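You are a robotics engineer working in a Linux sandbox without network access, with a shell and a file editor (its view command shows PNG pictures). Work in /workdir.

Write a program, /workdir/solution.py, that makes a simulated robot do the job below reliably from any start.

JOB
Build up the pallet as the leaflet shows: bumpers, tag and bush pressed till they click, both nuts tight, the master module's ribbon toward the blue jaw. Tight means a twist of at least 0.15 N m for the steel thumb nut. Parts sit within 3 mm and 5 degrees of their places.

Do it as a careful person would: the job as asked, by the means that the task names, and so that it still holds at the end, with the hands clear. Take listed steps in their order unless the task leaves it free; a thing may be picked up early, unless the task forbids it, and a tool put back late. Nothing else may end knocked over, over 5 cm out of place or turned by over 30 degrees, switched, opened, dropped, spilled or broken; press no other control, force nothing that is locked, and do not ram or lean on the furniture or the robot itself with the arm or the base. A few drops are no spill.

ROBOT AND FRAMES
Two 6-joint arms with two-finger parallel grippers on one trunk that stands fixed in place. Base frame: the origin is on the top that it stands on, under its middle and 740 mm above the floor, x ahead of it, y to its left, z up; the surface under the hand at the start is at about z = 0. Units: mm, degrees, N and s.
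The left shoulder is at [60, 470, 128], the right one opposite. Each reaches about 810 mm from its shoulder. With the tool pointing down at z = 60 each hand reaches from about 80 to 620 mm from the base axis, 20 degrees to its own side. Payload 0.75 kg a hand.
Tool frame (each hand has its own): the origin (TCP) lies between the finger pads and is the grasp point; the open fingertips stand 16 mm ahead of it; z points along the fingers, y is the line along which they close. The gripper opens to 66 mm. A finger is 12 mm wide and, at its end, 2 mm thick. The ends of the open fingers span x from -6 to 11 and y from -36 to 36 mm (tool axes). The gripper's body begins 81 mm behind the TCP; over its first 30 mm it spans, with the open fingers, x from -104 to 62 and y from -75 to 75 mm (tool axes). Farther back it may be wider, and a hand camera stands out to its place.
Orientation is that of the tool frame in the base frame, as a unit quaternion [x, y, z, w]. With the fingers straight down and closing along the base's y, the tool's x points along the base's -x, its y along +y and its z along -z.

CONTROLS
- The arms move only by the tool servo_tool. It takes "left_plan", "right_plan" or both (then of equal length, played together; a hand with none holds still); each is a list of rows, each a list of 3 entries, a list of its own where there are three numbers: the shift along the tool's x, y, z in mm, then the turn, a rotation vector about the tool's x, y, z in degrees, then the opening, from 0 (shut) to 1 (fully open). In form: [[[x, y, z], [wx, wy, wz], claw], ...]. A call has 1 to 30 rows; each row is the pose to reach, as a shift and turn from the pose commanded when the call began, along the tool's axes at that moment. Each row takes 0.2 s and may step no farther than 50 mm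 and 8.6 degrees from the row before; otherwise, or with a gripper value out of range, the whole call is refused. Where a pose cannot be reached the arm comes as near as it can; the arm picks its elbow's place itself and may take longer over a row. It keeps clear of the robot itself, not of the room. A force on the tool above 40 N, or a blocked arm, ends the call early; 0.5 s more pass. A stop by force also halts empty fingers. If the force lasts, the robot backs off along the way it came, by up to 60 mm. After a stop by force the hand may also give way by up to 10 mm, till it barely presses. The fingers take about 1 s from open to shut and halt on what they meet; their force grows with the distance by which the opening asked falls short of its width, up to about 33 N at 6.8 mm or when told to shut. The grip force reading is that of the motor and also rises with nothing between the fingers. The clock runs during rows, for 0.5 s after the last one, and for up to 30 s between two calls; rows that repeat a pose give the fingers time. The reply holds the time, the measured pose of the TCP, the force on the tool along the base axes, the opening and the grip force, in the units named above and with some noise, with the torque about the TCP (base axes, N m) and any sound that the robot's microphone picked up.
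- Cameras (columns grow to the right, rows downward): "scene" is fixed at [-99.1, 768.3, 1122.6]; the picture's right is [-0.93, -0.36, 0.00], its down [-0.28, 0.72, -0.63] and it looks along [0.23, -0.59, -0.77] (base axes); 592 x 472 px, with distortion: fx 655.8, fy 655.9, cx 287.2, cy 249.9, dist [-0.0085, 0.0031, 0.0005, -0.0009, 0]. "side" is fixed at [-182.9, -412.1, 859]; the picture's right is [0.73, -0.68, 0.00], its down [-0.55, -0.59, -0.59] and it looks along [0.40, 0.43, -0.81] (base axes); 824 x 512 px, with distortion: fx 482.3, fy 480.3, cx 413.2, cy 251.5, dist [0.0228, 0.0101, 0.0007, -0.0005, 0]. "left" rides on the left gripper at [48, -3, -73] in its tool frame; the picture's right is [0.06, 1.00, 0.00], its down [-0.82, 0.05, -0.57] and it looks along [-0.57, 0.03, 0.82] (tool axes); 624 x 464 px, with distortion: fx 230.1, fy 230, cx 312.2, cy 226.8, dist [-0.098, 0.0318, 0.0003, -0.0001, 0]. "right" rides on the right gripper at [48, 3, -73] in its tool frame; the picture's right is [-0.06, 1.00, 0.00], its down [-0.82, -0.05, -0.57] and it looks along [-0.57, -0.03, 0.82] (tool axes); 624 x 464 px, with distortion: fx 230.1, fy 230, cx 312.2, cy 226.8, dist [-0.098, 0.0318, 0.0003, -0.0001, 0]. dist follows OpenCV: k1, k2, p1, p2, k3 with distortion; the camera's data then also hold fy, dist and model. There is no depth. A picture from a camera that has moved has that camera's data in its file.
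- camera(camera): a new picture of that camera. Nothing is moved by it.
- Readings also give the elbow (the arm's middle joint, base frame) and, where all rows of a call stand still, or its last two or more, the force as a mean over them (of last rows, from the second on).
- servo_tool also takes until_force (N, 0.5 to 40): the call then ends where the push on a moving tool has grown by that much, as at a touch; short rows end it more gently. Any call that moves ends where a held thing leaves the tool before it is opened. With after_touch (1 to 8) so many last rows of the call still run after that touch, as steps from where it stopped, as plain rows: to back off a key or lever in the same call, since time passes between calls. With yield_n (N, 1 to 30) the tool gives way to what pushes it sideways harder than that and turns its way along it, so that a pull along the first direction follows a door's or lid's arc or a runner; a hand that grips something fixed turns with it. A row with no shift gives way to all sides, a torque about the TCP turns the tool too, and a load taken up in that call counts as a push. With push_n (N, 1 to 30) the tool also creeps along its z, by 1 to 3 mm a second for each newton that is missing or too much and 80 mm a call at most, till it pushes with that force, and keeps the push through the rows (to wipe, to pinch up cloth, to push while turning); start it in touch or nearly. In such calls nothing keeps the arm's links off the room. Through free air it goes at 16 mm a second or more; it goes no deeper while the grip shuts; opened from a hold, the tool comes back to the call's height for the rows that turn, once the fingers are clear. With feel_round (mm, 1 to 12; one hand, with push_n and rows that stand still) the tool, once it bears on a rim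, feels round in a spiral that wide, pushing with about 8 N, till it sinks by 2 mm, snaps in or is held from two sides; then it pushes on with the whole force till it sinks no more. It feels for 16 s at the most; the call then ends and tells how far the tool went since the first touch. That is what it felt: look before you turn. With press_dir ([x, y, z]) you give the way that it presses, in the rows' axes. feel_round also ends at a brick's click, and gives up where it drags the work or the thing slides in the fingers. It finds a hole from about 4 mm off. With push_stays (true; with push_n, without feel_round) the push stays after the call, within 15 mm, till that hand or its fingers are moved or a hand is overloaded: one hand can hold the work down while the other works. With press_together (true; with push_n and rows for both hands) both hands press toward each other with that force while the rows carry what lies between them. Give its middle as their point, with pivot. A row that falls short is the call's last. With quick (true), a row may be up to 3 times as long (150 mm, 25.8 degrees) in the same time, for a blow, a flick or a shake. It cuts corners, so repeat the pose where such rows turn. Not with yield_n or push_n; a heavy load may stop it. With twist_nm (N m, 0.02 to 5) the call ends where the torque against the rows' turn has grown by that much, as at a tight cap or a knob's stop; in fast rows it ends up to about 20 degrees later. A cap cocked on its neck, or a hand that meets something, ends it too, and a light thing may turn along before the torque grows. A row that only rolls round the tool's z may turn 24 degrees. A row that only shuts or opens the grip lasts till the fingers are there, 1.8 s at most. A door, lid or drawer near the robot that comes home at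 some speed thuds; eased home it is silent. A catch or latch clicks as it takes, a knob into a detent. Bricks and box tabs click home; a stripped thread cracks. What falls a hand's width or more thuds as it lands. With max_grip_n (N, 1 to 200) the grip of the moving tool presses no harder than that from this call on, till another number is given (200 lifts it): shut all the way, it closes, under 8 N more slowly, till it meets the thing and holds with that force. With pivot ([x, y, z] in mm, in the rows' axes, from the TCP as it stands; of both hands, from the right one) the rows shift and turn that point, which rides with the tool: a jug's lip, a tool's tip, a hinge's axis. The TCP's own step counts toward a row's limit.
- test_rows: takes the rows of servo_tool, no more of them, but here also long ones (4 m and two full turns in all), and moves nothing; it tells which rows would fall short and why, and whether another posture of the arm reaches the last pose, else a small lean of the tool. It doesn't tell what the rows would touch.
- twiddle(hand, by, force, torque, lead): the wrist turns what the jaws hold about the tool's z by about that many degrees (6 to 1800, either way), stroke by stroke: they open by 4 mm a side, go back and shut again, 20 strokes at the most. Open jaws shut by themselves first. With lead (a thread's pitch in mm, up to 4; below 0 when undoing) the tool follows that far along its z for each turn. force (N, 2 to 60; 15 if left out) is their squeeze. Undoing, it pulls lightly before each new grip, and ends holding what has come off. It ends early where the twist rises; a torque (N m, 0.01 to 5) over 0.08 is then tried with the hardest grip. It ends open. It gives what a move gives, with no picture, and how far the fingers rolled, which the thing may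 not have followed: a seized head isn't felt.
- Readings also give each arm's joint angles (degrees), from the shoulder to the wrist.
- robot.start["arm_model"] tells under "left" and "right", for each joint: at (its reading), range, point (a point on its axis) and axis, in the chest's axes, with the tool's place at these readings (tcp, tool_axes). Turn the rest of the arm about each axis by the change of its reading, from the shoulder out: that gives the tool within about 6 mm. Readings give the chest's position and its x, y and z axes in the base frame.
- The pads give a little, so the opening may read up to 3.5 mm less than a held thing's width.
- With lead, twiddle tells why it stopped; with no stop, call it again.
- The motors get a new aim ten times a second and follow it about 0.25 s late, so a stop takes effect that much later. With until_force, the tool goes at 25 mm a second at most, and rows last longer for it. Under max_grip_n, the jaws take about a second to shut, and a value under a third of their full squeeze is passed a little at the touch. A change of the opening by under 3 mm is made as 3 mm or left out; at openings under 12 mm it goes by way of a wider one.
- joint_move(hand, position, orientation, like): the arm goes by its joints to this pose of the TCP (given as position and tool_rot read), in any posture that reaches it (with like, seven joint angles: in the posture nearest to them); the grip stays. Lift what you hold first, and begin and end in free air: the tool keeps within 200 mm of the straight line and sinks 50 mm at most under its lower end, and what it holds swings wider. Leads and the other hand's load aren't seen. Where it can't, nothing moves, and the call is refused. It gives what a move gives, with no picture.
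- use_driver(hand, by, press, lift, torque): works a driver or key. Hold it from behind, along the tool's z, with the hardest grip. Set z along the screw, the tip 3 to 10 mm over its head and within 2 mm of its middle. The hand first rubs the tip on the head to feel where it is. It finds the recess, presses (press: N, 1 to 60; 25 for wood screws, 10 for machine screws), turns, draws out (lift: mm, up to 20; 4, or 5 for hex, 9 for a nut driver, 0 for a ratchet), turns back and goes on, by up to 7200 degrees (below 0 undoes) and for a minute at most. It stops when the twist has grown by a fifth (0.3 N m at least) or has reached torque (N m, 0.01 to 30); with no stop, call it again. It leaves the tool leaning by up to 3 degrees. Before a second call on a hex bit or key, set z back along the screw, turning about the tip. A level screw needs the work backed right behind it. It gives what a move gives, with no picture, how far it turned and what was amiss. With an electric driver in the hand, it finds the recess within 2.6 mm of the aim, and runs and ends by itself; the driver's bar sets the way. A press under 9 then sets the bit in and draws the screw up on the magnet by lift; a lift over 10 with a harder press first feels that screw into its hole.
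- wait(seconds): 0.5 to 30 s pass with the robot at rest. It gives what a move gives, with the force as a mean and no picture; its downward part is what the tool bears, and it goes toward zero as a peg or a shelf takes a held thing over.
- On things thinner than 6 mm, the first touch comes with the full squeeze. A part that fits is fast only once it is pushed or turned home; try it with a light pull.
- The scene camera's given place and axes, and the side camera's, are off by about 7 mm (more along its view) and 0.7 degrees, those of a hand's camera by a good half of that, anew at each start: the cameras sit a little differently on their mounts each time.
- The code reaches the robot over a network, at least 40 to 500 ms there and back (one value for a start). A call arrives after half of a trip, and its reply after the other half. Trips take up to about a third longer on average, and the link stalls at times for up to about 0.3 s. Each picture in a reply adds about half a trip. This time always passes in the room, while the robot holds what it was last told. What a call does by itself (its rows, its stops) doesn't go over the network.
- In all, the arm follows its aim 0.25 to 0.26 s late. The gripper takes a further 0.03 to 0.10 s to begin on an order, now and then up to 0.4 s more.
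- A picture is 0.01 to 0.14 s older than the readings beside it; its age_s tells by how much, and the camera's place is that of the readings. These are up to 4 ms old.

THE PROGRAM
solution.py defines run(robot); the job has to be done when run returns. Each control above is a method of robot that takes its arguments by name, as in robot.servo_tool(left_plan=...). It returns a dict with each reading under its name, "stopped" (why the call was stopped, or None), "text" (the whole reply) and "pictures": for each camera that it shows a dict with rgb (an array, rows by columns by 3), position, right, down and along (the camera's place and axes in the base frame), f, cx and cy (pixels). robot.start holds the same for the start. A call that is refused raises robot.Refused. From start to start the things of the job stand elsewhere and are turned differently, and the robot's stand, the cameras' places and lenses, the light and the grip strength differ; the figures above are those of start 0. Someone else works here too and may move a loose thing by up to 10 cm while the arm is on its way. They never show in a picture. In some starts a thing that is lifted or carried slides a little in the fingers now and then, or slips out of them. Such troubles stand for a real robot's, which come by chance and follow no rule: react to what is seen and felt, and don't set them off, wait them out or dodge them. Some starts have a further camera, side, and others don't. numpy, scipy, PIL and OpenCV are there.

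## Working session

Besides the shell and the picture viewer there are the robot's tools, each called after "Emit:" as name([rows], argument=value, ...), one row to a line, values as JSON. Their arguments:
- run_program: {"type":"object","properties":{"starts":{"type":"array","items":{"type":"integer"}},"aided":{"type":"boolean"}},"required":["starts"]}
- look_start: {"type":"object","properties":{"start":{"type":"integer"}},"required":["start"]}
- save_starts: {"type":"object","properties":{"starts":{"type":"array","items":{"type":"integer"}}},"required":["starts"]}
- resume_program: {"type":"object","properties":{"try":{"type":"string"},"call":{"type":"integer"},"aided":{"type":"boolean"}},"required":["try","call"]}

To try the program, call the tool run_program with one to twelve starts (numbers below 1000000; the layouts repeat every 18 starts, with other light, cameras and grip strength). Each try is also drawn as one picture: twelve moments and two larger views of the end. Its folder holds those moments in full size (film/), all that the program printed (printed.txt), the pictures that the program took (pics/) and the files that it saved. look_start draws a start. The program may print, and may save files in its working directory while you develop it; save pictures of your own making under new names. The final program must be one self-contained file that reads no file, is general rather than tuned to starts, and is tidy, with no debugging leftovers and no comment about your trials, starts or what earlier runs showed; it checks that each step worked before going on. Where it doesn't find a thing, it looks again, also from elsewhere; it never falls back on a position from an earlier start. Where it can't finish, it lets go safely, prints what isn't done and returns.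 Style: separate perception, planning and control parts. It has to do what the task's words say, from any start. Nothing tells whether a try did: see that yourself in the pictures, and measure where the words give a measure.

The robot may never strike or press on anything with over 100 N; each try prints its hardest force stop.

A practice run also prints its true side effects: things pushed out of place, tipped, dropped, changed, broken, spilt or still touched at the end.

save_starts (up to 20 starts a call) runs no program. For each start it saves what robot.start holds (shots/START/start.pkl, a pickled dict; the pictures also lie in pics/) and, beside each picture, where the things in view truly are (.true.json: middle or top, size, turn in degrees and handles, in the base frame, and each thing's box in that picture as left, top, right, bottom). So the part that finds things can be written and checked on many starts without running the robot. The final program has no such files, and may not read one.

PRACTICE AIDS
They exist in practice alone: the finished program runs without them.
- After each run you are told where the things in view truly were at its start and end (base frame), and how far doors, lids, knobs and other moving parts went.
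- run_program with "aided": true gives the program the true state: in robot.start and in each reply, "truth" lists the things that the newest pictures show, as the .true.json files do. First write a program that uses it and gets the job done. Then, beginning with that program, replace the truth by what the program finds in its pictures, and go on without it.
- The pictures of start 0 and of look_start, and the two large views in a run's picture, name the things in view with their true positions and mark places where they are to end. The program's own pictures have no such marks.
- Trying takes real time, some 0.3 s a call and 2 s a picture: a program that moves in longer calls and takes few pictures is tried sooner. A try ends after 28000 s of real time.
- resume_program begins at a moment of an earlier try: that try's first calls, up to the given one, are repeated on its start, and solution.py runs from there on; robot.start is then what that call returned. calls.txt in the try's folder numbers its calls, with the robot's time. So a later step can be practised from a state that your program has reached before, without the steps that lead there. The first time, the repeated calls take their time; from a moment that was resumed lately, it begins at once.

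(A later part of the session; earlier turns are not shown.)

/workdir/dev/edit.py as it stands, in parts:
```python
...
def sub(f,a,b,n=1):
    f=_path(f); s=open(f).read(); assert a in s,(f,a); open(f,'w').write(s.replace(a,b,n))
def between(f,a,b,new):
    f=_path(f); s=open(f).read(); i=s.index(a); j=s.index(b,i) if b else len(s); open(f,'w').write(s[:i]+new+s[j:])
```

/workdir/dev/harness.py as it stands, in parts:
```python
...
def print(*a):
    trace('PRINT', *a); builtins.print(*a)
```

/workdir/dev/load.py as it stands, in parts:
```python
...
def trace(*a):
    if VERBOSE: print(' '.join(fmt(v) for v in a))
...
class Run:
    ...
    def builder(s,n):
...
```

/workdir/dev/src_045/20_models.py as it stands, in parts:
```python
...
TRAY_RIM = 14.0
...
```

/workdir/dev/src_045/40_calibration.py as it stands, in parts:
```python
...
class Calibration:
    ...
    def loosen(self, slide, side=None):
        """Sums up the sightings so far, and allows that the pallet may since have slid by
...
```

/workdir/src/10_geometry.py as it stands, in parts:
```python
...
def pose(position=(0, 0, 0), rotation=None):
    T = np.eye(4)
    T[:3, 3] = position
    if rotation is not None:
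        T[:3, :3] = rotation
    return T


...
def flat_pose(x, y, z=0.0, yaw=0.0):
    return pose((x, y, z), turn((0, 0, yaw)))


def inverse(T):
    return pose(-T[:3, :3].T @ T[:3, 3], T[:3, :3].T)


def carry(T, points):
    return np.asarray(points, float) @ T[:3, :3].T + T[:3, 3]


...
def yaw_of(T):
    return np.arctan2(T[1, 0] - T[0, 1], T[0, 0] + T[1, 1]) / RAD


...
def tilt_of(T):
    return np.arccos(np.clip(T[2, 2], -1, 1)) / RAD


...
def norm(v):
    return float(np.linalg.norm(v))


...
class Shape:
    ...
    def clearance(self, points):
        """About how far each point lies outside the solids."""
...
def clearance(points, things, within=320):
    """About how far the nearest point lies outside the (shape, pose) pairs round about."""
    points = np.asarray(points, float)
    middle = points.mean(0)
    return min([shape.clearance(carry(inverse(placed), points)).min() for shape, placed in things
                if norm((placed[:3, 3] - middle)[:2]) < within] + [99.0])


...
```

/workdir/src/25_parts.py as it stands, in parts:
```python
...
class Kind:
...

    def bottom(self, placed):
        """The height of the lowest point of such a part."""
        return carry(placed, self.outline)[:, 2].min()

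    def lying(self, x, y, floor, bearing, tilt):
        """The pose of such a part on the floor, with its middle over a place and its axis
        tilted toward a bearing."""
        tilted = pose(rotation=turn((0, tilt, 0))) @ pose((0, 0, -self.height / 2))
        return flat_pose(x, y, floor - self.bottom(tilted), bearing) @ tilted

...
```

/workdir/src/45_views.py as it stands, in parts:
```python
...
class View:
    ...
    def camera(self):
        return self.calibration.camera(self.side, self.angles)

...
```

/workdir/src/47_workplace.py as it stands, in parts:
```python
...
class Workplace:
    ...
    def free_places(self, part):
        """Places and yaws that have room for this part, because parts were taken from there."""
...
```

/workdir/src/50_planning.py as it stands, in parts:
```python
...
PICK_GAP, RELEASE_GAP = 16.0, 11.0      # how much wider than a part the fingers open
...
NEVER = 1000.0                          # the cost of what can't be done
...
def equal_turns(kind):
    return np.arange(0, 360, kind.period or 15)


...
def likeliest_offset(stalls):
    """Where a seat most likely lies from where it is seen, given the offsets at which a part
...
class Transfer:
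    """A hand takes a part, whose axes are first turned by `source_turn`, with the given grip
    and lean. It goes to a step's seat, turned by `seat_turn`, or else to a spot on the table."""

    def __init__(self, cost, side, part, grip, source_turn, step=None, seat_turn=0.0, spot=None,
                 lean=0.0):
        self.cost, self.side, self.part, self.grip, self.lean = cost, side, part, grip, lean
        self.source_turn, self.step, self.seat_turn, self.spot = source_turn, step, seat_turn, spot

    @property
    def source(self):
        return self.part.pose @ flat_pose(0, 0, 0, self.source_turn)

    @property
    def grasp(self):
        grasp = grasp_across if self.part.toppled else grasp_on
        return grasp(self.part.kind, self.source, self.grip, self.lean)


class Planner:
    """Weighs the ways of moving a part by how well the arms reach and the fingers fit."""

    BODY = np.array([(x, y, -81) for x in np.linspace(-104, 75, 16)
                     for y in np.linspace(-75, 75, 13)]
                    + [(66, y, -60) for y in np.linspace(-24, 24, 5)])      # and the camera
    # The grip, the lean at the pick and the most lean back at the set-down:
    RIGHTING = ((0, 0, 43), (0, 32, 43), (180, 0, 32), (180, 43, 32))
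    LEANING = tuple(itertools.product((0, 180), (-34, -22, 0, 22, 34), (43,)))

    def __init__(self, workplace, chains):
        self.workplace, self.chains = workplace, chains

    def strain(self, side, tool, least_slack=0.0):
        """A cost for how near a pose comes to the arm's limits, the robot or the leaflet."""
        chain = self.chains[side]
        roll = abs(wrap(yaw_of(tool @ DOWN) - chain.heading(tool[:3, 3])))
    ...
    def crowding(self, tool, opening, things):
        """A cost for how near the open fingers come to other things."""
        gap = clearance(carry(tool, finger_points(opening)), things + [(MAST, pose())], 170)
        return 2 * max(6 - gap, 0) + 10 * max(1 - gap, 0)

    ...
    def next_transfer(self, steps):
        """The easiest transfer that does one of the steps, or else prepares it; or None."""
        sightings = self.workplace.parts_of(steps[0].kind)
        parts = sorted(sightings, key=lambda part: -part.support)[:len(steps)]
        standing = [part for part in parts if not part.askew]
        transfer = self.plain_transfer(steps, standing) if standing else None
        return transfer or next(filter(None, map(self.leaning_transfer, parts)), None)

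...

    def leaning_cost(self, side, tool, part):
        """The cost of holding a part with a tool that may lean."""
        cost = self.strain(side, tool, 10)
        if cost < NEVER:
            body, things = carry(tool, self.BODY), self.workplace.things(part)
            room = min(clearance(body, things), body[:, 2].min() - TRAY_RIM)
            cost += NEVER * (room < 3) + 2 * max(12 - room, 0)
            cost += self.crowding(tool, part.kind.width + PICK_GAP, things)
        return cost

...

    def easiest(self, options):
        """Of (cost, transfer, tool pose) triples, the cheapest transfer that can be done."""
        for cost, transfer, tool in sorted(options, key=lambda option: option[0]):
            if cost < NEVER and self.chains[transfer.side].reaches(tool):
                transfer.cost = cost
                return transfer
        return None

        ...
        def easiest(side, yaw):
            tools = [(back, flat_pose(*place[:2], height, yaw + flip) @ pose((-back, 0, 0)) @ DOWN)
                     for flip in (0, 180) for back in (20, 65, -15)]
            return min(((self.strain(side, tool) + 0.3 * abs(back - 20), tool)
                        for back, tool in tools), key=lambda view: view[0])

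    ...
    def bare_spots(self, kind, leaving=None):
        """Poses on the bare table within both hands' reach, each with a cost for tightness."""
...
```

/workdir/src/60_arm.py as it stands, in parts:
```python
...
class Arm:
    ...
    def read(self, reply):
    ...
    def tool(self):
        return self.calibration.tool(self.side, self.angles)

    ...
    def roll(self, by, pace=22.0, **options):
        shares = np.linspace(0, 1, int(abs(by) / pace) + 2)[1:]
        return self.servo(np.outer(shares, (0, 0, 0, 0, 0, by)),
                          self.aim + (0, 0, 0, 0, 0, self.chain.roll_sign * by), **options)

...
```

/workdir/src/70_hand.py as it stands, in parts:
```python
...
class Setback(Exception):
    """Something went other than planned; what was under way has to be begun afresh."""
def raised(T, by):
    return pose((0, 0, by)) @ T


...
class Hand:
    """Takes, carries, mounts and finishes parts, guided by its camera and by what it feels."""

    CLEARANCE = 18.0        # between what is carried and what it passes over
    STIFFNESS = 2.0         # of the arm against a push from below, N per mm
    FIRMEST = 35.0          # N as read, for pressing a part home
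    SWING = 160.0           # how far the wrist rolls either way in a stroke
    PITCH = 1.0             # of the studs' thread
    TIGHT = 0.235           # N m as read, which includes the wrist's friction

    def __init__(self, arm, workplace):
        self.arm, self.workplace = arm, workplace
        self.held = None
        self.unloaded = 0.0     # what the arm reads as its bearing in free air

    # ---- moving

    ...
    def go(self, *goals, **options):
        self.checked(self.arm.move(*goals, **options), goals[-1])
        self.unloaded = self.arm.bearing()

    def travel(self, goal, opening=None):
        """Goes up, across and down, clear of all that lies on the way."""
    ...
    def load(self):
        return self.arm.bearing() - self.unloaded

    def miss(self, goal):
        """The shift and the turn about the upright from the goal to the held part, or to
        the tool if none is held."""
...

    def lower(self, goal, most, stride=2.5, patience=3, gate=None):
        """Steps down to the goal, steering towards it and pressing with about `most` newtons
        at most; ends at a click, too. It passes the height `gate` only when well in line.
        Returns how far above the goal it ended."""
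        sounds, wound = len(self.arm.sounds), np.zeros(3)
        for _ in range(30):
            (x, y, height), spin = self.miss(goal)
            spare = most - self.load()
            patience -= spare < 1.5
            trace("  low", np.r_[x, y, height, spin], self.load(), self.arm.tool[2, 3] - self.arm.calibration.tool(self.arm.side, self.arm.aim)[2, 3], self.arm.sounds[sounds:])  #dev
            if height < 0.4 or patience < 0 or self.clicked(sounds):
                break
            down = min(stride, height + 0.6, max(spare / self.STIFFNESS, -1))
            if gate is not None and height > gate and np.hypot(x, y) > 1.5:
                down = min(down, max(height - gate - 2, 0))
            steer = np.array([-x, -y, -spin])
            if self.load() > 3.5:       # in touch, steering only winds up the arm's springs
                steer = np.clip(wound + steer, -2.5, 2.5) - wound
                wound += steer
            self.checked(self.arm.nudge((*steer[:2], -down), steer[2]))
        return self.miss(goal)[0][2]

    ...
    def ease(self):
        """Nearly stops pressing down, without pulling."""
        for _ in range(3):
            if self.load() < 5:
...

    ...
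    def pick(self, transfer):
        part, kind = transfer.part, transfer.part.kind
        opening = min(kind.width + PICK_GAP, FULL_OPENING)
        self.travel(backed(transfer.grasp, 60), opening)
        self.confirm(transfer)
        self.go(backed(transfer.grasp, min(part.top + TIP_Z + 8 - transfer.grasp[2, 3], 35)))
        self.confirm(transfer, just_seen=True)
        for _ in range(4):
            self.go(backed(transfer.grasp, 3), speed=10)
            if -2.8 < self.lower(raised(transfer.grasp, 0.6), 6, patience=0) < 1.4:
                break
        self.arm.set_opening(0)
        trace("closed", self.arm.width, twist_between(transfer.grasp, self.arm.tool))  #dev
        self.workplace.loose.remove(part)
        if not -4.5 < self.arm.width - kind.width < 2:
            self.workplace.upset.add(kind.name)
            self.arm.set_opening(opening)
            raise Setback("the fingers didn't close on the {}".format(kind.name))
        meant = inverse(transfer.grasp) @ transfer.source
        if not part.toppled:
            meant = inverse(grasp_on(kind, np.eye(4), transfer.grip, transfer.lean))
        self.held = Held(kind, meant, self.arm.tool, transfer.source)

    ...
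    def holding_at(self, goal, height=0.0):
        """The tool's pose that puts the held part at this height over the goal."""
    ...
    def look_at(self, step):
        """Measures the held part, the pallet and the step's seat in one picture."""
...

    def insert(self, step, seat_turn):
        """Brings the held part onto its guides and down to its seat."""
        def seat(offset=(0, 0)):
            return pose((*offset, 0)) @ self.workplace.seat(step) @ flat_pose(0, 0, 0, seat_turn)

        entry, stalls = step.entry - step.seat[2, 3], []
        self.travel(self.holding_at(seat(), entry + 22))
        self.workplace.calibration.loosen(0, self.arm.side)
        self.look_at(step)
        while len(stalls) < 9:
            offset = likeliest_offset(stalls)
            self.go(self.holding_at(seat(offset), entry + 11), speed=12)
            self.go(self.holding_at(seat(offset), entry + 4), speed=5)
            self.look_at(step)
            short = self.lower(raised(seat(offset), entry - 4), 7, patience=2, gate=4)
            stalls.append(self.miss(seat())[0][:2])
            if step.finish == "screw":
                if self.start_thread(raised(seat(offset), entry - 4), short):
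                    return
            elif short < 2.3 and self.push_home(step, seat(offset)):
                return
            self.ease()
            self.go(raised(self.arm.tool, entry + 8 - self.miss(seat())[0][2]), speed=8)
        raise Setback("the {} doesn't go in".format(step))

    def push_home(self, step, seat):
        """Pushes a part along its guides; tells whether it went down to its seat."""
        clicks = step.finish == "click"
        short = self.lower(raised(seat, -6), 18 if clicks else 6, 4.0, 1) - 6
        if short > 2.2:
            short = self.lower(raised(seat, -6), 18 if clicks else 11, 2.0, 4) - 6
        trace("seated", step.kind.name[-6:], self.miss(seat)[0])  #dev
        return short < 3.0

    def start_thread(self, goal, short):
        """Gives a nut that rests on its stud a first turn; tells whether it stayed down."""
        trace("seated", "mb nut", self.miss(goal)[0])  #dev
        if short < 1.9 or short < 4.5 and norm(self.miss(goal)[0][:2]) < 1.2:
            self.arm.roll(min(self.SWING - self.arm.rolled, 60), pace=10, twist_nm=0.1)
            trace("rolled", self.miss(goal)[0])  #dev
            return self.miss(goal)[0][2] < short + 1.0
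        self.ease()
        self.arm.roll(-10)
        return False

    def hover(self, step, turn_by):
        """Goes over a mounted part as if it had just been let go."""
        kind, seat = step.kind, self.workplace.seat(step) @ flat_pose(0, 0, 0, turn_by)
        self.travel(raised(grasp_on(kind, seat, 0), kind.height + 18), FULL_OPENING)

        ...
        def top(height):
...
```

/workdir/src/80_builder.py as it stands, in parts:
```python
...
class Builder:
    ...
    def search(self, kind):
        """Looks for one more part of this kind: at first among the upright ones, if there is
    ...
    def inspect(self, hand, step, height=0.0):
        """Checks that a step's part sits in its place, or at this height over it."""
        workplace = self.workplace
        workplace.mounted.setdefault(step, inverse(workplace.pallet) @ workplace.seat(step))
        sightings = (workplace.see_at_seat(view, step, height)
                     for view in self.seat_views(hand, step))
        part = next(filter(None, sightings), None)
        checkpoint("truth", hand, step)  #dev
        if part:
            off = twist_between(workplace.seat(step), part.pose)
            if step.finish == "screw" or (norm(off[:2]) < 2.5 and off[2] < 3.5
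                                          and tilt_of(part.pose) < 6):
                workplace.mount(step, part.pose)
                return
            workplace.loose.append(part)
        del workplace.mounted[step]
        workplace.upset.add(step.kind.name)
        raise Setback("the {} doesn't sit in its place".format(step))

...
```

```bash
cd /workdir; cat > /tmp/e1.py <<'E'
exec(open('/workdir/dev/edit.py').read())
H='src/70_hand.py'; B='src/80_builder.py'
sub(H,'''        sounds, wound = len(self.arm.sounds), np.zeros(3)
''','''        sounds, steered, wound = len(self.arm.sounds), np.zeros(3), np.zeros(3)
        leeway = np.abs(np.r_[self.miss(goal)[0][:2], self.miss(goal)[1]]) + 5
''')
sub(H,'''            steer = np.array([-x, -y, -spin])
''','''            steer = np.clip(steered - (x, y, spin), -leeway, leeway) - steered
''')
sub(H,'''                wound += steer
''','''                wound += steer
            steered += steer
''')
between(H,'    def insert(self, step, seat_turn)','    def push_home','''    def insert(self, step, seat_turn):
        """Brings the held part onto its guides and down to its seat."""
        def seat(offset=(0, 0)):
            return (pose(error + (*offset, 0)) @ self.workplace.seat(step)
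                    @ flat_pose(0, 0, 0, seat_turn))

        def touch(offset, start=4):
            for _ in range(3):
                self.go(self.holding_at(seat(offset), entry + start + 7), speed=12)
                self.go(self.holding_at(seat(offset), entry + start), speed=5)
                self.look_at(step)
                if norm(self.miss(seat(offset))[0][:2]) < 5:
                    break
            return self.lower(raised(seat(offset), entry - 4), 7, patience=2, gate=4)

        def back_off():
            self.ease()
            self.go(raised(self.arm.tool, entry + 8 - self.miss(seat())[0][2]), speed=8)

        entry, error, stalls = step.entry - step.seat[2, 3], np.zeros(3), []
        self.travel(self.holding_at(seat(), entry + 22))
        self.workplace.calibration.loosen(0, self.arm.side)
        view = self.look_at(step)
        if step.finish == "screw":
            # The camera is unsure how far off a knurled nut is; a touch on the stud's top tells.
            sight = view.camera[:3, 3] - carry(view.tool @ self.held.pose, (0, 0, step.kind.face))
            error = sight / sight[2] * (touch(5 * view.tool[:2, 1], 7) - self.ON_STUD)
            trace("felt", error)  #dev
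            back_off()
        while len(stalls) < 9:
            offset = likeliest_offset(stalls)
            short = touch(offset)
            stalls.append(self.miss(seat())[0][:2])
            if step.finish == "screw":
                if self.start_thread(raised(seat(), entry - 4)):
                    return
            elif short < 2.3 and self.push_home(step, seat(offset)):
                return
            back_off()
        raise Setback("the {} doesn't go in".format(step))

''')
between(H,'    def start_thread','    def hover','''    def start_thread(self, goal):
        """Gives a nut a first turn if it has sunk onto its stud; tells whether it stayed down."""
        (x, y, short), _ = self.miss(goal)
        trace("seated", "mb nut", self.miss(goal)[0])  #dev
        if short < self.ON_STUD - 0.9 and np.hypot(x, y) < 3.5:
            self.arm.roll(min(self.SWING - self.arm.rolled, 60), pace=10, twist_nm=0.1)
            trace("rolled", self.miss(goal)[0])  #dev
            return self.miss(goal)[0][2] < short + 1.0
        self.ease()
        self.arm.roll(-10)
        return False

''')
sub(H,'''    TIGHT = 0.235 ''','''    ON_STUD = 4.4           # how far short of being lowered in a nut stays on the stud's top
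    TIGHT = 0.235 ''')
sub(B,'''            if step.finish == "screw" or (norm(off[:2]) < 2.5 and off[2] < 3.5
                                          and tilt_of(part.pose) < 6):
''','''            if (norm(off[:2]) < 6.5 if step.finish == "screw"
                    else norm(off[:2]) < 2.5 and off[2] < 3.5 and tilt_of(part.pose) < 6):
''')
E
python3 /tmp/e1.py; python3 - <<'E'
import glob,re,numpy as np
num=lambda s:[float(x) for x in re.findall(r'-?\d+\.\d+',s)]
out=[]
for f in sorted(glob.glob('/workdir/runs/04[0-8]_start*/trace.txt')):
    L=open(f).read().splitlines(); nut=False
    for i,l in enumerate(L):
        if '=====' in l: nut='thumb nut at' in l
        if nut and ' at seat ' in l and 'TRUTH' in L[i+1] and re.search(r'\((42|48)\.00 (57|63)',L[i+1]):
            v=num(l); c,w=v[:7],v[7:14]
            fit=w if w[0]>max(c[0]+.15,.52) else c
            out.append((round(np.hypot(fit[1],fit[2]),1),fit is w,c[0],w[0],f[14:26],l.split()[0]))
out.sort(reverse=True); print(len(out),out[:10])
E
cat dev/resume.py
```

```text
202 [(np.float64(1.7), False, 0.35, 0.37, '047_start136', '684'), (np.float64(0.8), False, 0.68, 0.69, '041_start74/', '652'), (np.float64(0.8), False, 0.64, 0.65, '045_start125', '577'), (np.float64(0.8), False, 0.57, 0.59, '041_start70/', '656'), (np.float64(0.8), False, 0.55, 0.59, '048_start136', '781'), (np.float64(0.8), False, 0.52, 0.53, '040_start63/', '589'), (np.float64(0.8), False, 0.52, 0.41, '040_start67/', '563'), (np.float64(0.7), False, 0.64, 0.64, '041_start72/', '540'), (np.float64(0.7), False, 0.62, 0.57, '048_start139', '542'), (np.float64(0.7), False, 0.58, 0.62, '041_start79/', '412')]
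import sys,pickle,base64,subprocess
d,n=sys.argv[1],int(sys.argv[2]); S=pickle.load(open(f'/workdir/runs/{d}/states.pkl','rb'))
open('/tmp/resume_part.py','w').write('\nRESUME=(%d,%r)\n'%(n,base64.b64encode(S[n]).decode()))
subprocess.run(['/workdir/dev/build.sh','dev/harness.py','/tmp/resume_part.py']+sys.argv[3:])
```

```bash
cd /workdir; cat > /tmp/e1.py <<'E'
exec(open('/workdir/dev/edit.py').read())
H='src/70_hand.py'; B='src/80_builder.py'; P='src/50_planning.py'; K='src/25_parts.py'
sub(B,'''            if (norm(off[:2]) < 6.5 if step.finish == "screw"
                    else norm(off[:2]) < 2.5 and off[2] < 3.5 and tilt_of(part.pose) < 6):
''','''            if norm(off[:2]) < 2.5 and (step.finish == "screw" or off[2] < 3.5 and not part.askew):
''')
sub(K,'''    def bottom(self, placed):''','''    def endwise(self):
        """The same kind as it is held between its foot and its top."""
        other = copy.copy(self)
        other.width, other.waist = self.height, self.height / 2
        return other

    def bottom(self, placed):''')
sub(P,'''    @property
    def source(self):''','''    @property
    def kind(self):
        return self.part.kind.endwise() if self.grip % 180 else self.part.kind

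    @property
    def source(self):''')
sub(P,'return grasp(self.part.kind, self.source','return grasp(self.kind, self.source')
between(P,'    def leaning_cost','    def easiest','''    def leaning_cost(self, transfer, tool):
        """The cost of holding a transfer's part with a tool that may lean."""
        cost = self.strain(transfer.side, tool, 10)
        if cost < NEVER:
            body, things = carry(tool, self.BODY), self.workplace.things(transfer.part)
            room = min(clearance(body, things), body[:, 2].min() - TRAY_RIM)
            cost += NEVER * (room < 3) + 2 * max(12 - room, 0)
            cost += self.crowding(tool, transfer.kind.width + PICK_GAP, things)
        return cost

    def leaning_transfer(self, part):
        """The easiest transfer with a leaning tool to a free place, or None. A toppled part
        is taken leaning one way and set down leaning the other way; where there is no room
        for that, it is first moved as it lies."""
        kind, options, tilt = part.kind, [], tilt_of(part.pose) * part.toppled
        next_rest = max([0] + [fall for fall in kind.falls if fall < tilt - 10])
        spins = [0] if 10 < tilt < 170 else equal_turns(kind)
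        leans = self.RIGHTING + self.ENDWISE * int(60 < tilt < 130) if tilt else self.LEANING
        places = self.workplace.free_places(part)
        if tilt < 100:      # a part that will be left on its side might roll off the bare table
            places += [(spot[:3, 3], yaw_of(spot) + angle) for spot, tightness
                       in self.bare_spots(kind, part) if tightness < 20
                       for angle in range(0, 360, 180 if kind.period else 60)]
        for side, (grip, lean, back) in itertools.product(self.chains, leans):
            picks = [Transfer(0, side, part, grip, spin, lean=lean) for spin in spins]
            pick = self.easiest([(self.leaning_cost(pick, pick.grasp), pick, pick.grasp)
                                 for pick in picks])
            if pick is None:
                continue
            left = max(tilt - lean - back, 0)
            cost = (pick.cost + 0.3 * (abs(lean) + left) + 50 * (left > 25)
                    + 200 * (back > 0 and left > next_rest + 25))
            for place, bearing in places:
                spot = kind.lying(*place, bearing, left)
                tool = spot @ inverse(pick.source) @ pick.grasp
                transfer = Transfer(0, side, part, grip, pick.source_turn, spot=spot, lean=lean)
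                options.append((cost + self.leaning_cost(transfer, tool), transfer, tool))
        return self.easiest(options)

''')
sub(P,'''    LEANING = tuple''','''    ENDWISE = ((90, 0, 0), (270, 0, 0))
    LEANING = tuple''')
sub(H,'part, kind = transfer.part, transfer.part.kind','part, kind = transfer.part, transfer.kind')
E
python3 /tmp/e1.py; cat > /tmp/v7.py <<'E'
exec(open('/workdir/dev/load.py').read())
for d,n in (('048_start138',522),('048_start139',543),('048_start139',418),('048_start138',819),('047_start133',843)):
    b=Run(d).builder(n); st=[s for st in b.stages for s in st if s not in b.done]; st=[s for s in st if s.kind.name==st[0].kind.name]
    t0=time.time(); t=b.planner.next_transfer(st); print(d,n,t.side,t.grip,t.lean,t.cost,t.spot[:3,3],tilt_of(t.spot),t.part.position,round(time.time()-t0,1))
E
OMP_NUM_THREADS=1 python3 /tmp/v7.py
```

```text
048_start138 522 right 180 43 113.78033837881958 [ 261.35 -308.43    2.89] 14.516194640241375 [199.74 -89.75   4.26] 1.1
048_start139 543 left 0 0 97.3784116452222 [250.64 291.    10.86] 44.666148361854766 [198.23  89.05   3.17] 0.9
048_start139 418 right 0 0 48.03879497946758 [ 150.39 -250.02    3.73] 0.0 [ 176.31 -164.54    2.02] 0.6
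048_start138 819 right 0 32 23.140462623928535 [ 202.65 -279.46    4.92] 13.556896293910636 [ 202.41 -279.01    8.32] 0.8
047_start133 843 right 270 0 144.73632143041283 [ 178.95 -297.33   20.69] 90.43840033221697 [284.99 -45.34  -5.51] 2.1
```

```bash
cd /workdir; ls; ls dev; wc -l src/*.py; ls runs 2>/dev/null | tail -5
```

```text
__pycache__
dev
pics
runs
shots
solution.py
src
start0
arm_fit.py
ba.py
ba0.pkl
ba0.py
base0.py
brief.py
build.sh
calls.py
colstat.py
common.py
data15.py
det.py
det15.py
edit.py
exp10.py
exp12.py
exp13.py
exp14.py
exp17.py
exp18.py
exp20.py
exp23.py
exp7.py
exp8.py
exp9.py
exp_drop.py
exp_falls.py
exp_feel.py
exp_homes.py
exp_paths.py
exp_plate.py
exp_topple.py
exp_way.py
final.sh
final_043.py
finger_fit.py
harness.py
inhand.py
kin0.py
lagfit.py
load.py
mounts.pkl
pallet_fit.py
pallet_stats.py
palposes.pkl
parts_fit.py
parts_left.pkl
parts_right.pkl
peek.py
replay12.py
resume.py
rings.py
show.py
src_045
src_before_righting
stats15.py
summ.py
test_pal.py
topple_data.py
tr.py
   300 src/10_geometry.py
    50 src/20_models.py
   222 src/25_parts.py
   187 src/30_edges.py
   105 src/40_calibration.py
   305 src/45_views.py
   280 src/47_workplace.py
   292 src/50_planning.py
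   187 src/60_arm.py
   330 src/70_hand.py
   290 src/80_builder.py
  2548 total
048_start140
048_start141
048_start142
048_start143
048_start144
```

```bash
cd /workdir; cat src/50_planning.py
```

```text
# ======================================================================================
# Planning: which hand takes which part where, and how it is turned
# ======================================================================================

PICK_GAP, RELEASE_GAP = 16.0, 11.0      # how much wider than a part the fingers open
TURNING_ROOM = 160.0                    # between the mast's axis and a hand that turns
NEVER = 1000.0                          # the cost of what can't be done


def grasp_on(kind, placed, grip, lean=0.0):
    """The tool's pose for taking a part, turned by `grip` against it. A nut is held near the
    axis that the wrist rolls about, other parts in the middle of the fingertips."""
    if tilt_of(placed) <= ASKEW:
        half = (0, 0, kind.height / 2)
        placed = flat_pose(*carry(placed, half) - half, yaw_of(placed))
    tips = pose((0, 0, kind.hold + 0.05 * abs(lean)), turn((0, lean, 0)) @ turn((0, 0, grip)))
    return placed @ tips @ pose((1.5 if kind is NUT else TIP_X, 0, TIP_Z)) @ DOWN


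def grasp_across(kind, placed, grip, lean):
    """The tool's pose for taking a toppled part by its waist, leaning the way that it lies."""
    rotation = turn((0, 0, bearing_of(placed))) @ turn((0, lean, 0)) @ turn((0, 0, grip))
    waist = carry(placed, (0, 0, kind.waist))
    tips = np.clip(waist[2] - kind.bottom(placed) - 5, 0.5, 5)
    return pose(waist, rotation) @ pose((TIP_X, 0, TIP_Z - tips)) @ DOWN


def equal_turns(kind):
    return np.arange(0, 360, kind.period or 15)


def finger_points(opening):
    """Points round the lower part of both fingers, in the tool's axes."""
    return np.array([(x, side * (opening / 2 + y), TIP_Z - up)
                     for up in (0, 7, 14, 22, 32, 45) for side in (1, -1)
                     for x in (-1.5 - 0.37 * up, TIP_X, 8.4 + 0.2 * up)
                     for y in (0.1 * up, 2 + 0.44 * up)])


def off_mast(tool):
    """The nearest pose at which the hand can turn any way without meeting the mast."""
    place = tool[:2, 3]
    return pose((*place * max(TURNING_ROOM / norm(place) - 1, 0), 0)) @ tool


def likeliest_offset(stalls):
    """Where a seat most likely lies from where it is seen, given the offsets at which a part
    didn't go in."""
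    places = np.array(list(itertools.product(np.arange(-8, 9) * 0.3, repeat=2)))
    chance = np.exp(-0.5 * (places ** 2).sum(1) / 1.0 ** 2)
    for stall in stalls:
        chance *= 1 - 0.6 * np.exp(-0.5 * ((places - stall) ** 2).sum(1) / 0.6 ** 2)
    return places[chance.argmax()]


class Transfer:
    """A hand takes a part, whose axes are first turned by `source_turn`, with the given grip
    and lean. It goes to a step's seat, turned by `seat_turn`, or else to a spot on the table."""

    def __init__(self, cost, side, part, grip, source_turn, step=None, seat_turn=0.0, spot=None,
                 lean=0.0):
        self.cost, self.side, self.part, self.grip, self.lean = cost, side, part, grip, lean
        self.source_turn, self.step, self.seat_turn, self.spot = source_turn, step, seat_turn, spot

    @property
    def kind(self):
        return self.part.kind.endwise() if self.grip % 180 else self.part.kind

    @property
    def source(self):
        return self.part.pose @ flat_pose(0, 0, 0, self.source_turn)

    @property
    def grasp(self):
        grasp = grasp_across if self.part.toppled else grasp_on
        return grasp(self.kind, self.source, self.grip, self.lean)


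class Planner:
    """Weighs the ways of moving a part by how well the arms reach and the fingers fit."""

    BODY = np.array([(x, y, -81) for x in np.linspace(-104, 75, 16)
                     for y in np.linspace(-75, 75, 13)]
                    + [(66, y, -60) for y in np.linspace(-24, 24, 5)])      # and the camera
    # The grip, the lean at the pick and the most lean back at the set-down:
    RIGHTING = ((0, 0, 43), (0, 32, 43), (180, 0, 32), (180, 43, 32))
    ENDWISE = ((90, 0, 0), (270, 0, 0))
    LEANING = tuple(itertools.product((0, 180), (-34, -22, 0, 22, 34), (43,)))

    def __init__(self, workplace, chains):
        self.workplace, self.chains = workplace, chains

    def strain(self, side, tool, least_slack=0.0):
        """A cost for how near a pose comes to the arm's limits, the robot or the leaflet."""
        chain = self.chains[side]
        roll = abs(wrap(yaw_of(tool @ DOWN) - chain.heading(tool[:3, 3])))
        slack = chain.slack(pose((0, 0, 12)) @ tool)
        if roll > 166 or slack < least_slack:
            return NEVER
        body = carry(tool, self.BODY)
        forearm = np.linspace(carry(tool, chain.wrist), chain.shoulder, 20)
        mast = min(MAST.clearance(body).min(), MAST.clearance(forearm).min() - 25)
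        if mast < 2:
            return NEVER
        behind = body - self.workplace.pallet[:3, 3]
        least_span = 138 + 50 * np.sin(min(roll, 90) * RAD) + tilt_of(tool @ DOWN)
        gaps = [mast - 9, chain.span(tool[:3, 3]) - least_span,
                (self.workplace.LEAFLET_GAP + 0.3 * body[:, 2] - behind[:, 0]
                 + np.maximum(np.abs(behind[:, 1]) - 260, 0)).min()]
        gaps += [-10 for other, there in self.workplace.refused if other == side
                 and norm(there[:2, 3] - tool[:2, 3]) < 25
                 and abs(yaw_of(there @ inverse(tool))) < 20]
        return (2 * sum(max(10 - gap, 0) for gap in gaps) + 0.3 * max(roll - 150, 0)
                + 0.3 * max(40 - slack, 0) + 0.01 * (600 - slack))

    def crowding(self, tool, opening, things):
        """A cost for how near the open fingers come to other things."""
        gap = clearance(carry(tool, finger_points(opening)), things + [(MAST, pose())], 170)
        return 2 * max(6 - gap, 0) + 10 * max(1 - gap, 0)

    def grasp_costs(self, side, kind, placed, grip, gap, things, least_slack=0.0):
        """The cost of holding a part at a pose, for each turn that leaves it the same."""
        costs = []
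        for angle in equal_turns(kind):
            tool = grasp_on(kind, placed @ flat_pose(0, 0, 0, angle), grip)
            cost = self.strain(side, tool, least_slack)
            if cost < NEVER:
                cost += self.crowding(tool, min(kind.width + gap, FULL_OPENING), things)
            costs.append(cost)
        return np.array(costs)

    def seat_costs(self, side, step, grip):
        """As above at a seat, where the camera should stand over the pallet's middle."""
        kind, seat = step.kind, self.workplace.seat(step)
        costs = self.grasp_costs(side, kind, seat, grip, RELEASE_GAP,
                                 self.workplace.mounted_things(step, step.host), 10)
        entry = pose((0, 0, step.entry - seat[2, 3])) @ grasp_on(kind, seat, grip)
        costs += NEVER * (self.chains[side].slack(entry) < 10)
        x, y = step.seat[:2, 3]
        askew = np.abs(wrap(equal_turns(kind) + grip - np.arctan2(y, x) / RAD))
        return costs + askew * (0.08 if np.hypot(x, y) > 30 else 0.0)

    def pick_costs(self, side, part, grip):
        return self.grasp_costs(side, part.kind, part.pose, grip, PICK_GAP,
                                self.workplace.things(part))

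    def ways(self, kind):
        return [(side, grip) for side in self.chains
                for grip in ((0, 180) if kind.period == 360 else (0,))]

    def next_transfer(self, steps):
        """The easiest transfer that does one of the steps, or else prepares it; or None."""
        sightings = self.workplace.parts_of(steps[0].kind)
        parts = sorted(sightings, key=lambda part: -part.support)[:len(steps)]
        standing = [part for part in parts if not part.askew]
        transfer = self.plain_transfer(steps, standing) if standing else None
        return transfer or next(filter(None, map(self.leaning_transfer, parts)), None)

    def plain_transfer(self, steps, parts):
        """The easiest transfer of one of these parts with an upright tool, or None."""
        kind = steps[0].kind
        turns, direct = equal_turns(kind), []
        picks = {(part, way): self.pick_costs(way[0], part, way[1]) + 10 * (1 - part.support)
                 for part in parts for way in self.ways(kind)}
        seats = {(step, way): self.seat_costs(way[0], step, way[1])
                 for step in steps for way in self.ways(kind)}
        for (part, way), pick in picks.items():
            if self.workplace.over_pallet(part.position):
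                pick = pick + NEVER         # it may sit askew there; the table squares it
            for step in steps:
                swing = (yaw_of(self.workplace.seat(step)) + turns[None]
                         - yaw_of(part.pose) - turns[:, None])
                costs = pick[:, None] + seats[step, way][None] + 0.015 * np.abs(wrap(swing))
                first, second = np.unravel_index(costs.argmin(), costs.shape)
                direct.append(Transfer(costs.min(), way[0], part, way[1], turns[first], step,
                                       turns[second]))
        best = min(direct, key=lambda transfer: transfer.cost)
        if best.cost < 60:
            return best
        onward = {way: min(seats[step, way].min() for step in steps) for way in self.ways(kind)}
        relay = self.relay(kind, picks, onward)
        best = relay if relay and relay.cost + 25 < best.cost else best
        return best if best.cost < NEVER else None

    def stance(self, step):
        """The hand that best gets at a mounted part, and how it is turned against the seat."""
        costs = {side: self.seat_costs(side, step, 0) for side in self.chains}
        side = min(costs, key=lambda side: costs[side].min())
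        return side, equal_turns(step.kind)[costs[side].argmin()]

    def relay(self, kind, picks, onward):
        """The easiest transfer to a bare spot from which a hand can go on to a seat."""
        things, turns, best = self.workplace.things(), equal_turns(kind), None
        for spot, tightness in self.bare_spots(kind):
            there = {(side, grip): self.grasp_costs(side, kind, spot, grip, PICK_GAP, things)
                     for side, grip in onward}
            rest = tightness + min(there[way].min() + onward[way] for way in onward)
            for (part, way), pick in picks.items():
                cost = pick.min() + there[way].min() + rest
                if best is None or cost < best.cost:
                    best = Transfer(cost, way[0], part, way[1], turns[pick.argmin()],
                                    spot=spot @ flat_pose(0, 0, 0, turns[there[way].argmin()]))
        return best

    def leaning_cost(self, transfer, tool):
        """The cost of holding a transfer's part with a tool that may lean."""
        cost = self.strain(transfer.side, tool, 10)
        if cost < NEVER:
            body, things = carry(tool, self.BODY), self.workplace.things(transfer.part)
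            room = min(clearance(body, things), body[:, 2].min() - TRAY_RIM)
            cost += NEVER * (room < 3) + 2 * max(12 - room, 0)
            cost += self.crowding(tool, transfer.kind.width + PICK_GAP, things)
        return cost

    def leaning_transfer(self, part):
        """The easiest transfer with a leaning tool to a free place, or None. A toppled part
        is taken leaning one way and set down leaning the other way; where there is no room
        for that, it is first moved as it lies."""
        kind, options, tilt = part.kind, [], tilt_of(part.pose) * part.toppled
        next_rest = max([0] + [fall for fall in kind.falls if fall < tilt - 10])
        spins = [0] if 10 < tilt < 170 else equal_turns(kind)
        leans = self.RIGHTING + self.ENDWISE * int(60 < tilt < 130) if tilt else self.LEANING
        places = self.workplace.free_places(part)
        if tilt < 100:      # a part that will be left on its side might roll off the bare table
            places += [(spot[:3, 3], yaw_of(spot) + angle) for spot, tightness
                       in self.bare_spots(kind, part) if tightness < 20
                       for angle in range(0, 360, 180 if kind.period else 60)]
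        for side, (grip, lean, back) in itertools.product(self.chains, leans):
            picks = [Transfer(0, side, part, grip, spin, lean=lean) for spin in spins]
            pick = self.easiest([(self.leaning_cost(pick, pick.grasp), pick, pick.grasp)
                                 for pick in picks])
            if pick is None:
                continue
            left = max(tilt - lean - back, 0)
            cost = (pick.cost + 0.3 * (abs(lean) + left) + 50 * (left > 25)
                    + 200 * (back > 0 and left > next_rest + 25))
            for place, bearing in places:
                spot = kind.lying(*place, bearing, left)
                tool = spot @ inverse(pick.source) @ pick.grasp
                transfer = Transfer(0, side, part, grip, pick.source_turn, spot=spot, lean=lean)
                options.append((cost + self.leaning_cost(transfer, tool), transfer, tool))
        return self.easiest(options)

    def easiest(self, options):
        """Of (cost, transfer, tool pose) triples, the cheapest transfer that can be done."""
        for cost, transfer, tool in sorted(options, key=lambda option: option[0]):
            if cost < NEVER and self.chains[transfer.side].reaches(tool):
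                transfer.cost = cost
                return transfer
        return None

    def outlooks(self, place):
        """A hand, and poses from which its camera sees a place aslant from three sides."""
        height = self.workplace.top_along(place, place, 110) + 58

        def easiest(side, yaw):
            tools = [(back, flat_pose(*place[:2], height, yaw + flip) @ pose((-back, 0, 0)) @ DOWN)
                     for flip in (0, 180) for back in (20, 65, -15)]
            return min(((self.strain(side, tool) + 0.3 * abs(back - 20), tool)
                        for back, tool in tools), key=lambda view: view[0])

        side, views = min(((side, [easiest(side, first + yaw) for yaw in (-60, 0, 60)])
                           for side in self.chains for first in (0, 20, 40)),
                          key=lambda option: sum(cost for cost, _ in option[1]))
        return side, [tool for cost, tool in views if cost < 60]

    def bare_spots(self, kind, leaving=None):
        """Poses on the bare table within both hands' reach, each with a cost for tightness."""
        x, y = np.meshgrid(np.arange(110, 420, 8.0), np.arange(-120, 121, 8.0))
        places = np.c_[x.ravel(), y.ravel()]
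        slack = np.array([min(chain.slack(hand_pose((*place, 45), 0))
                              for chain in self.chains.values()) for place in places])
        places, slack = places[slack > 5], slack[slack > 5]
        wide = min(kind.width + PICK_GAP, FULL_OPENING) / 2 + 4
        outline = np.array([(i * kind.length / 2, j * kind.breadth / 2, 0)
                            for i in np.linspace(-1, 1, 9) for j in (-1, 0, 1)]
                           + [(i, j * wide, 0) for i in (-6, 6) for j in (-1, 1)])
        spots = []
        for yaw in range(0, kind.period or 1, 15):
            if kind.period:
                covered = places[:, None] + carry(flat_pose(0, 0, 0, yaw), outline)[:, :2]
                room = self.workplace.room_at(covered, leaving).min(1)
            else:
                room = self.workplace.room_at(places, leaving) - wide
            tightness = 2 * np.maximum(16 - room, 0) + NEVER * (room < 4)
            rank = (tightness + 0.3 * np.maximum(40 - slack, 0)
                    + np.maximum(165 - np.linalg.norm(places, axis=1), 0))
            spots += [(flat_pose(*places[k], 0, yaw), tightness[k])
                      for k in np.argsort(rank)[:3 if kind.period else 8] if rank[k] < NEVER]
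        return spots
```

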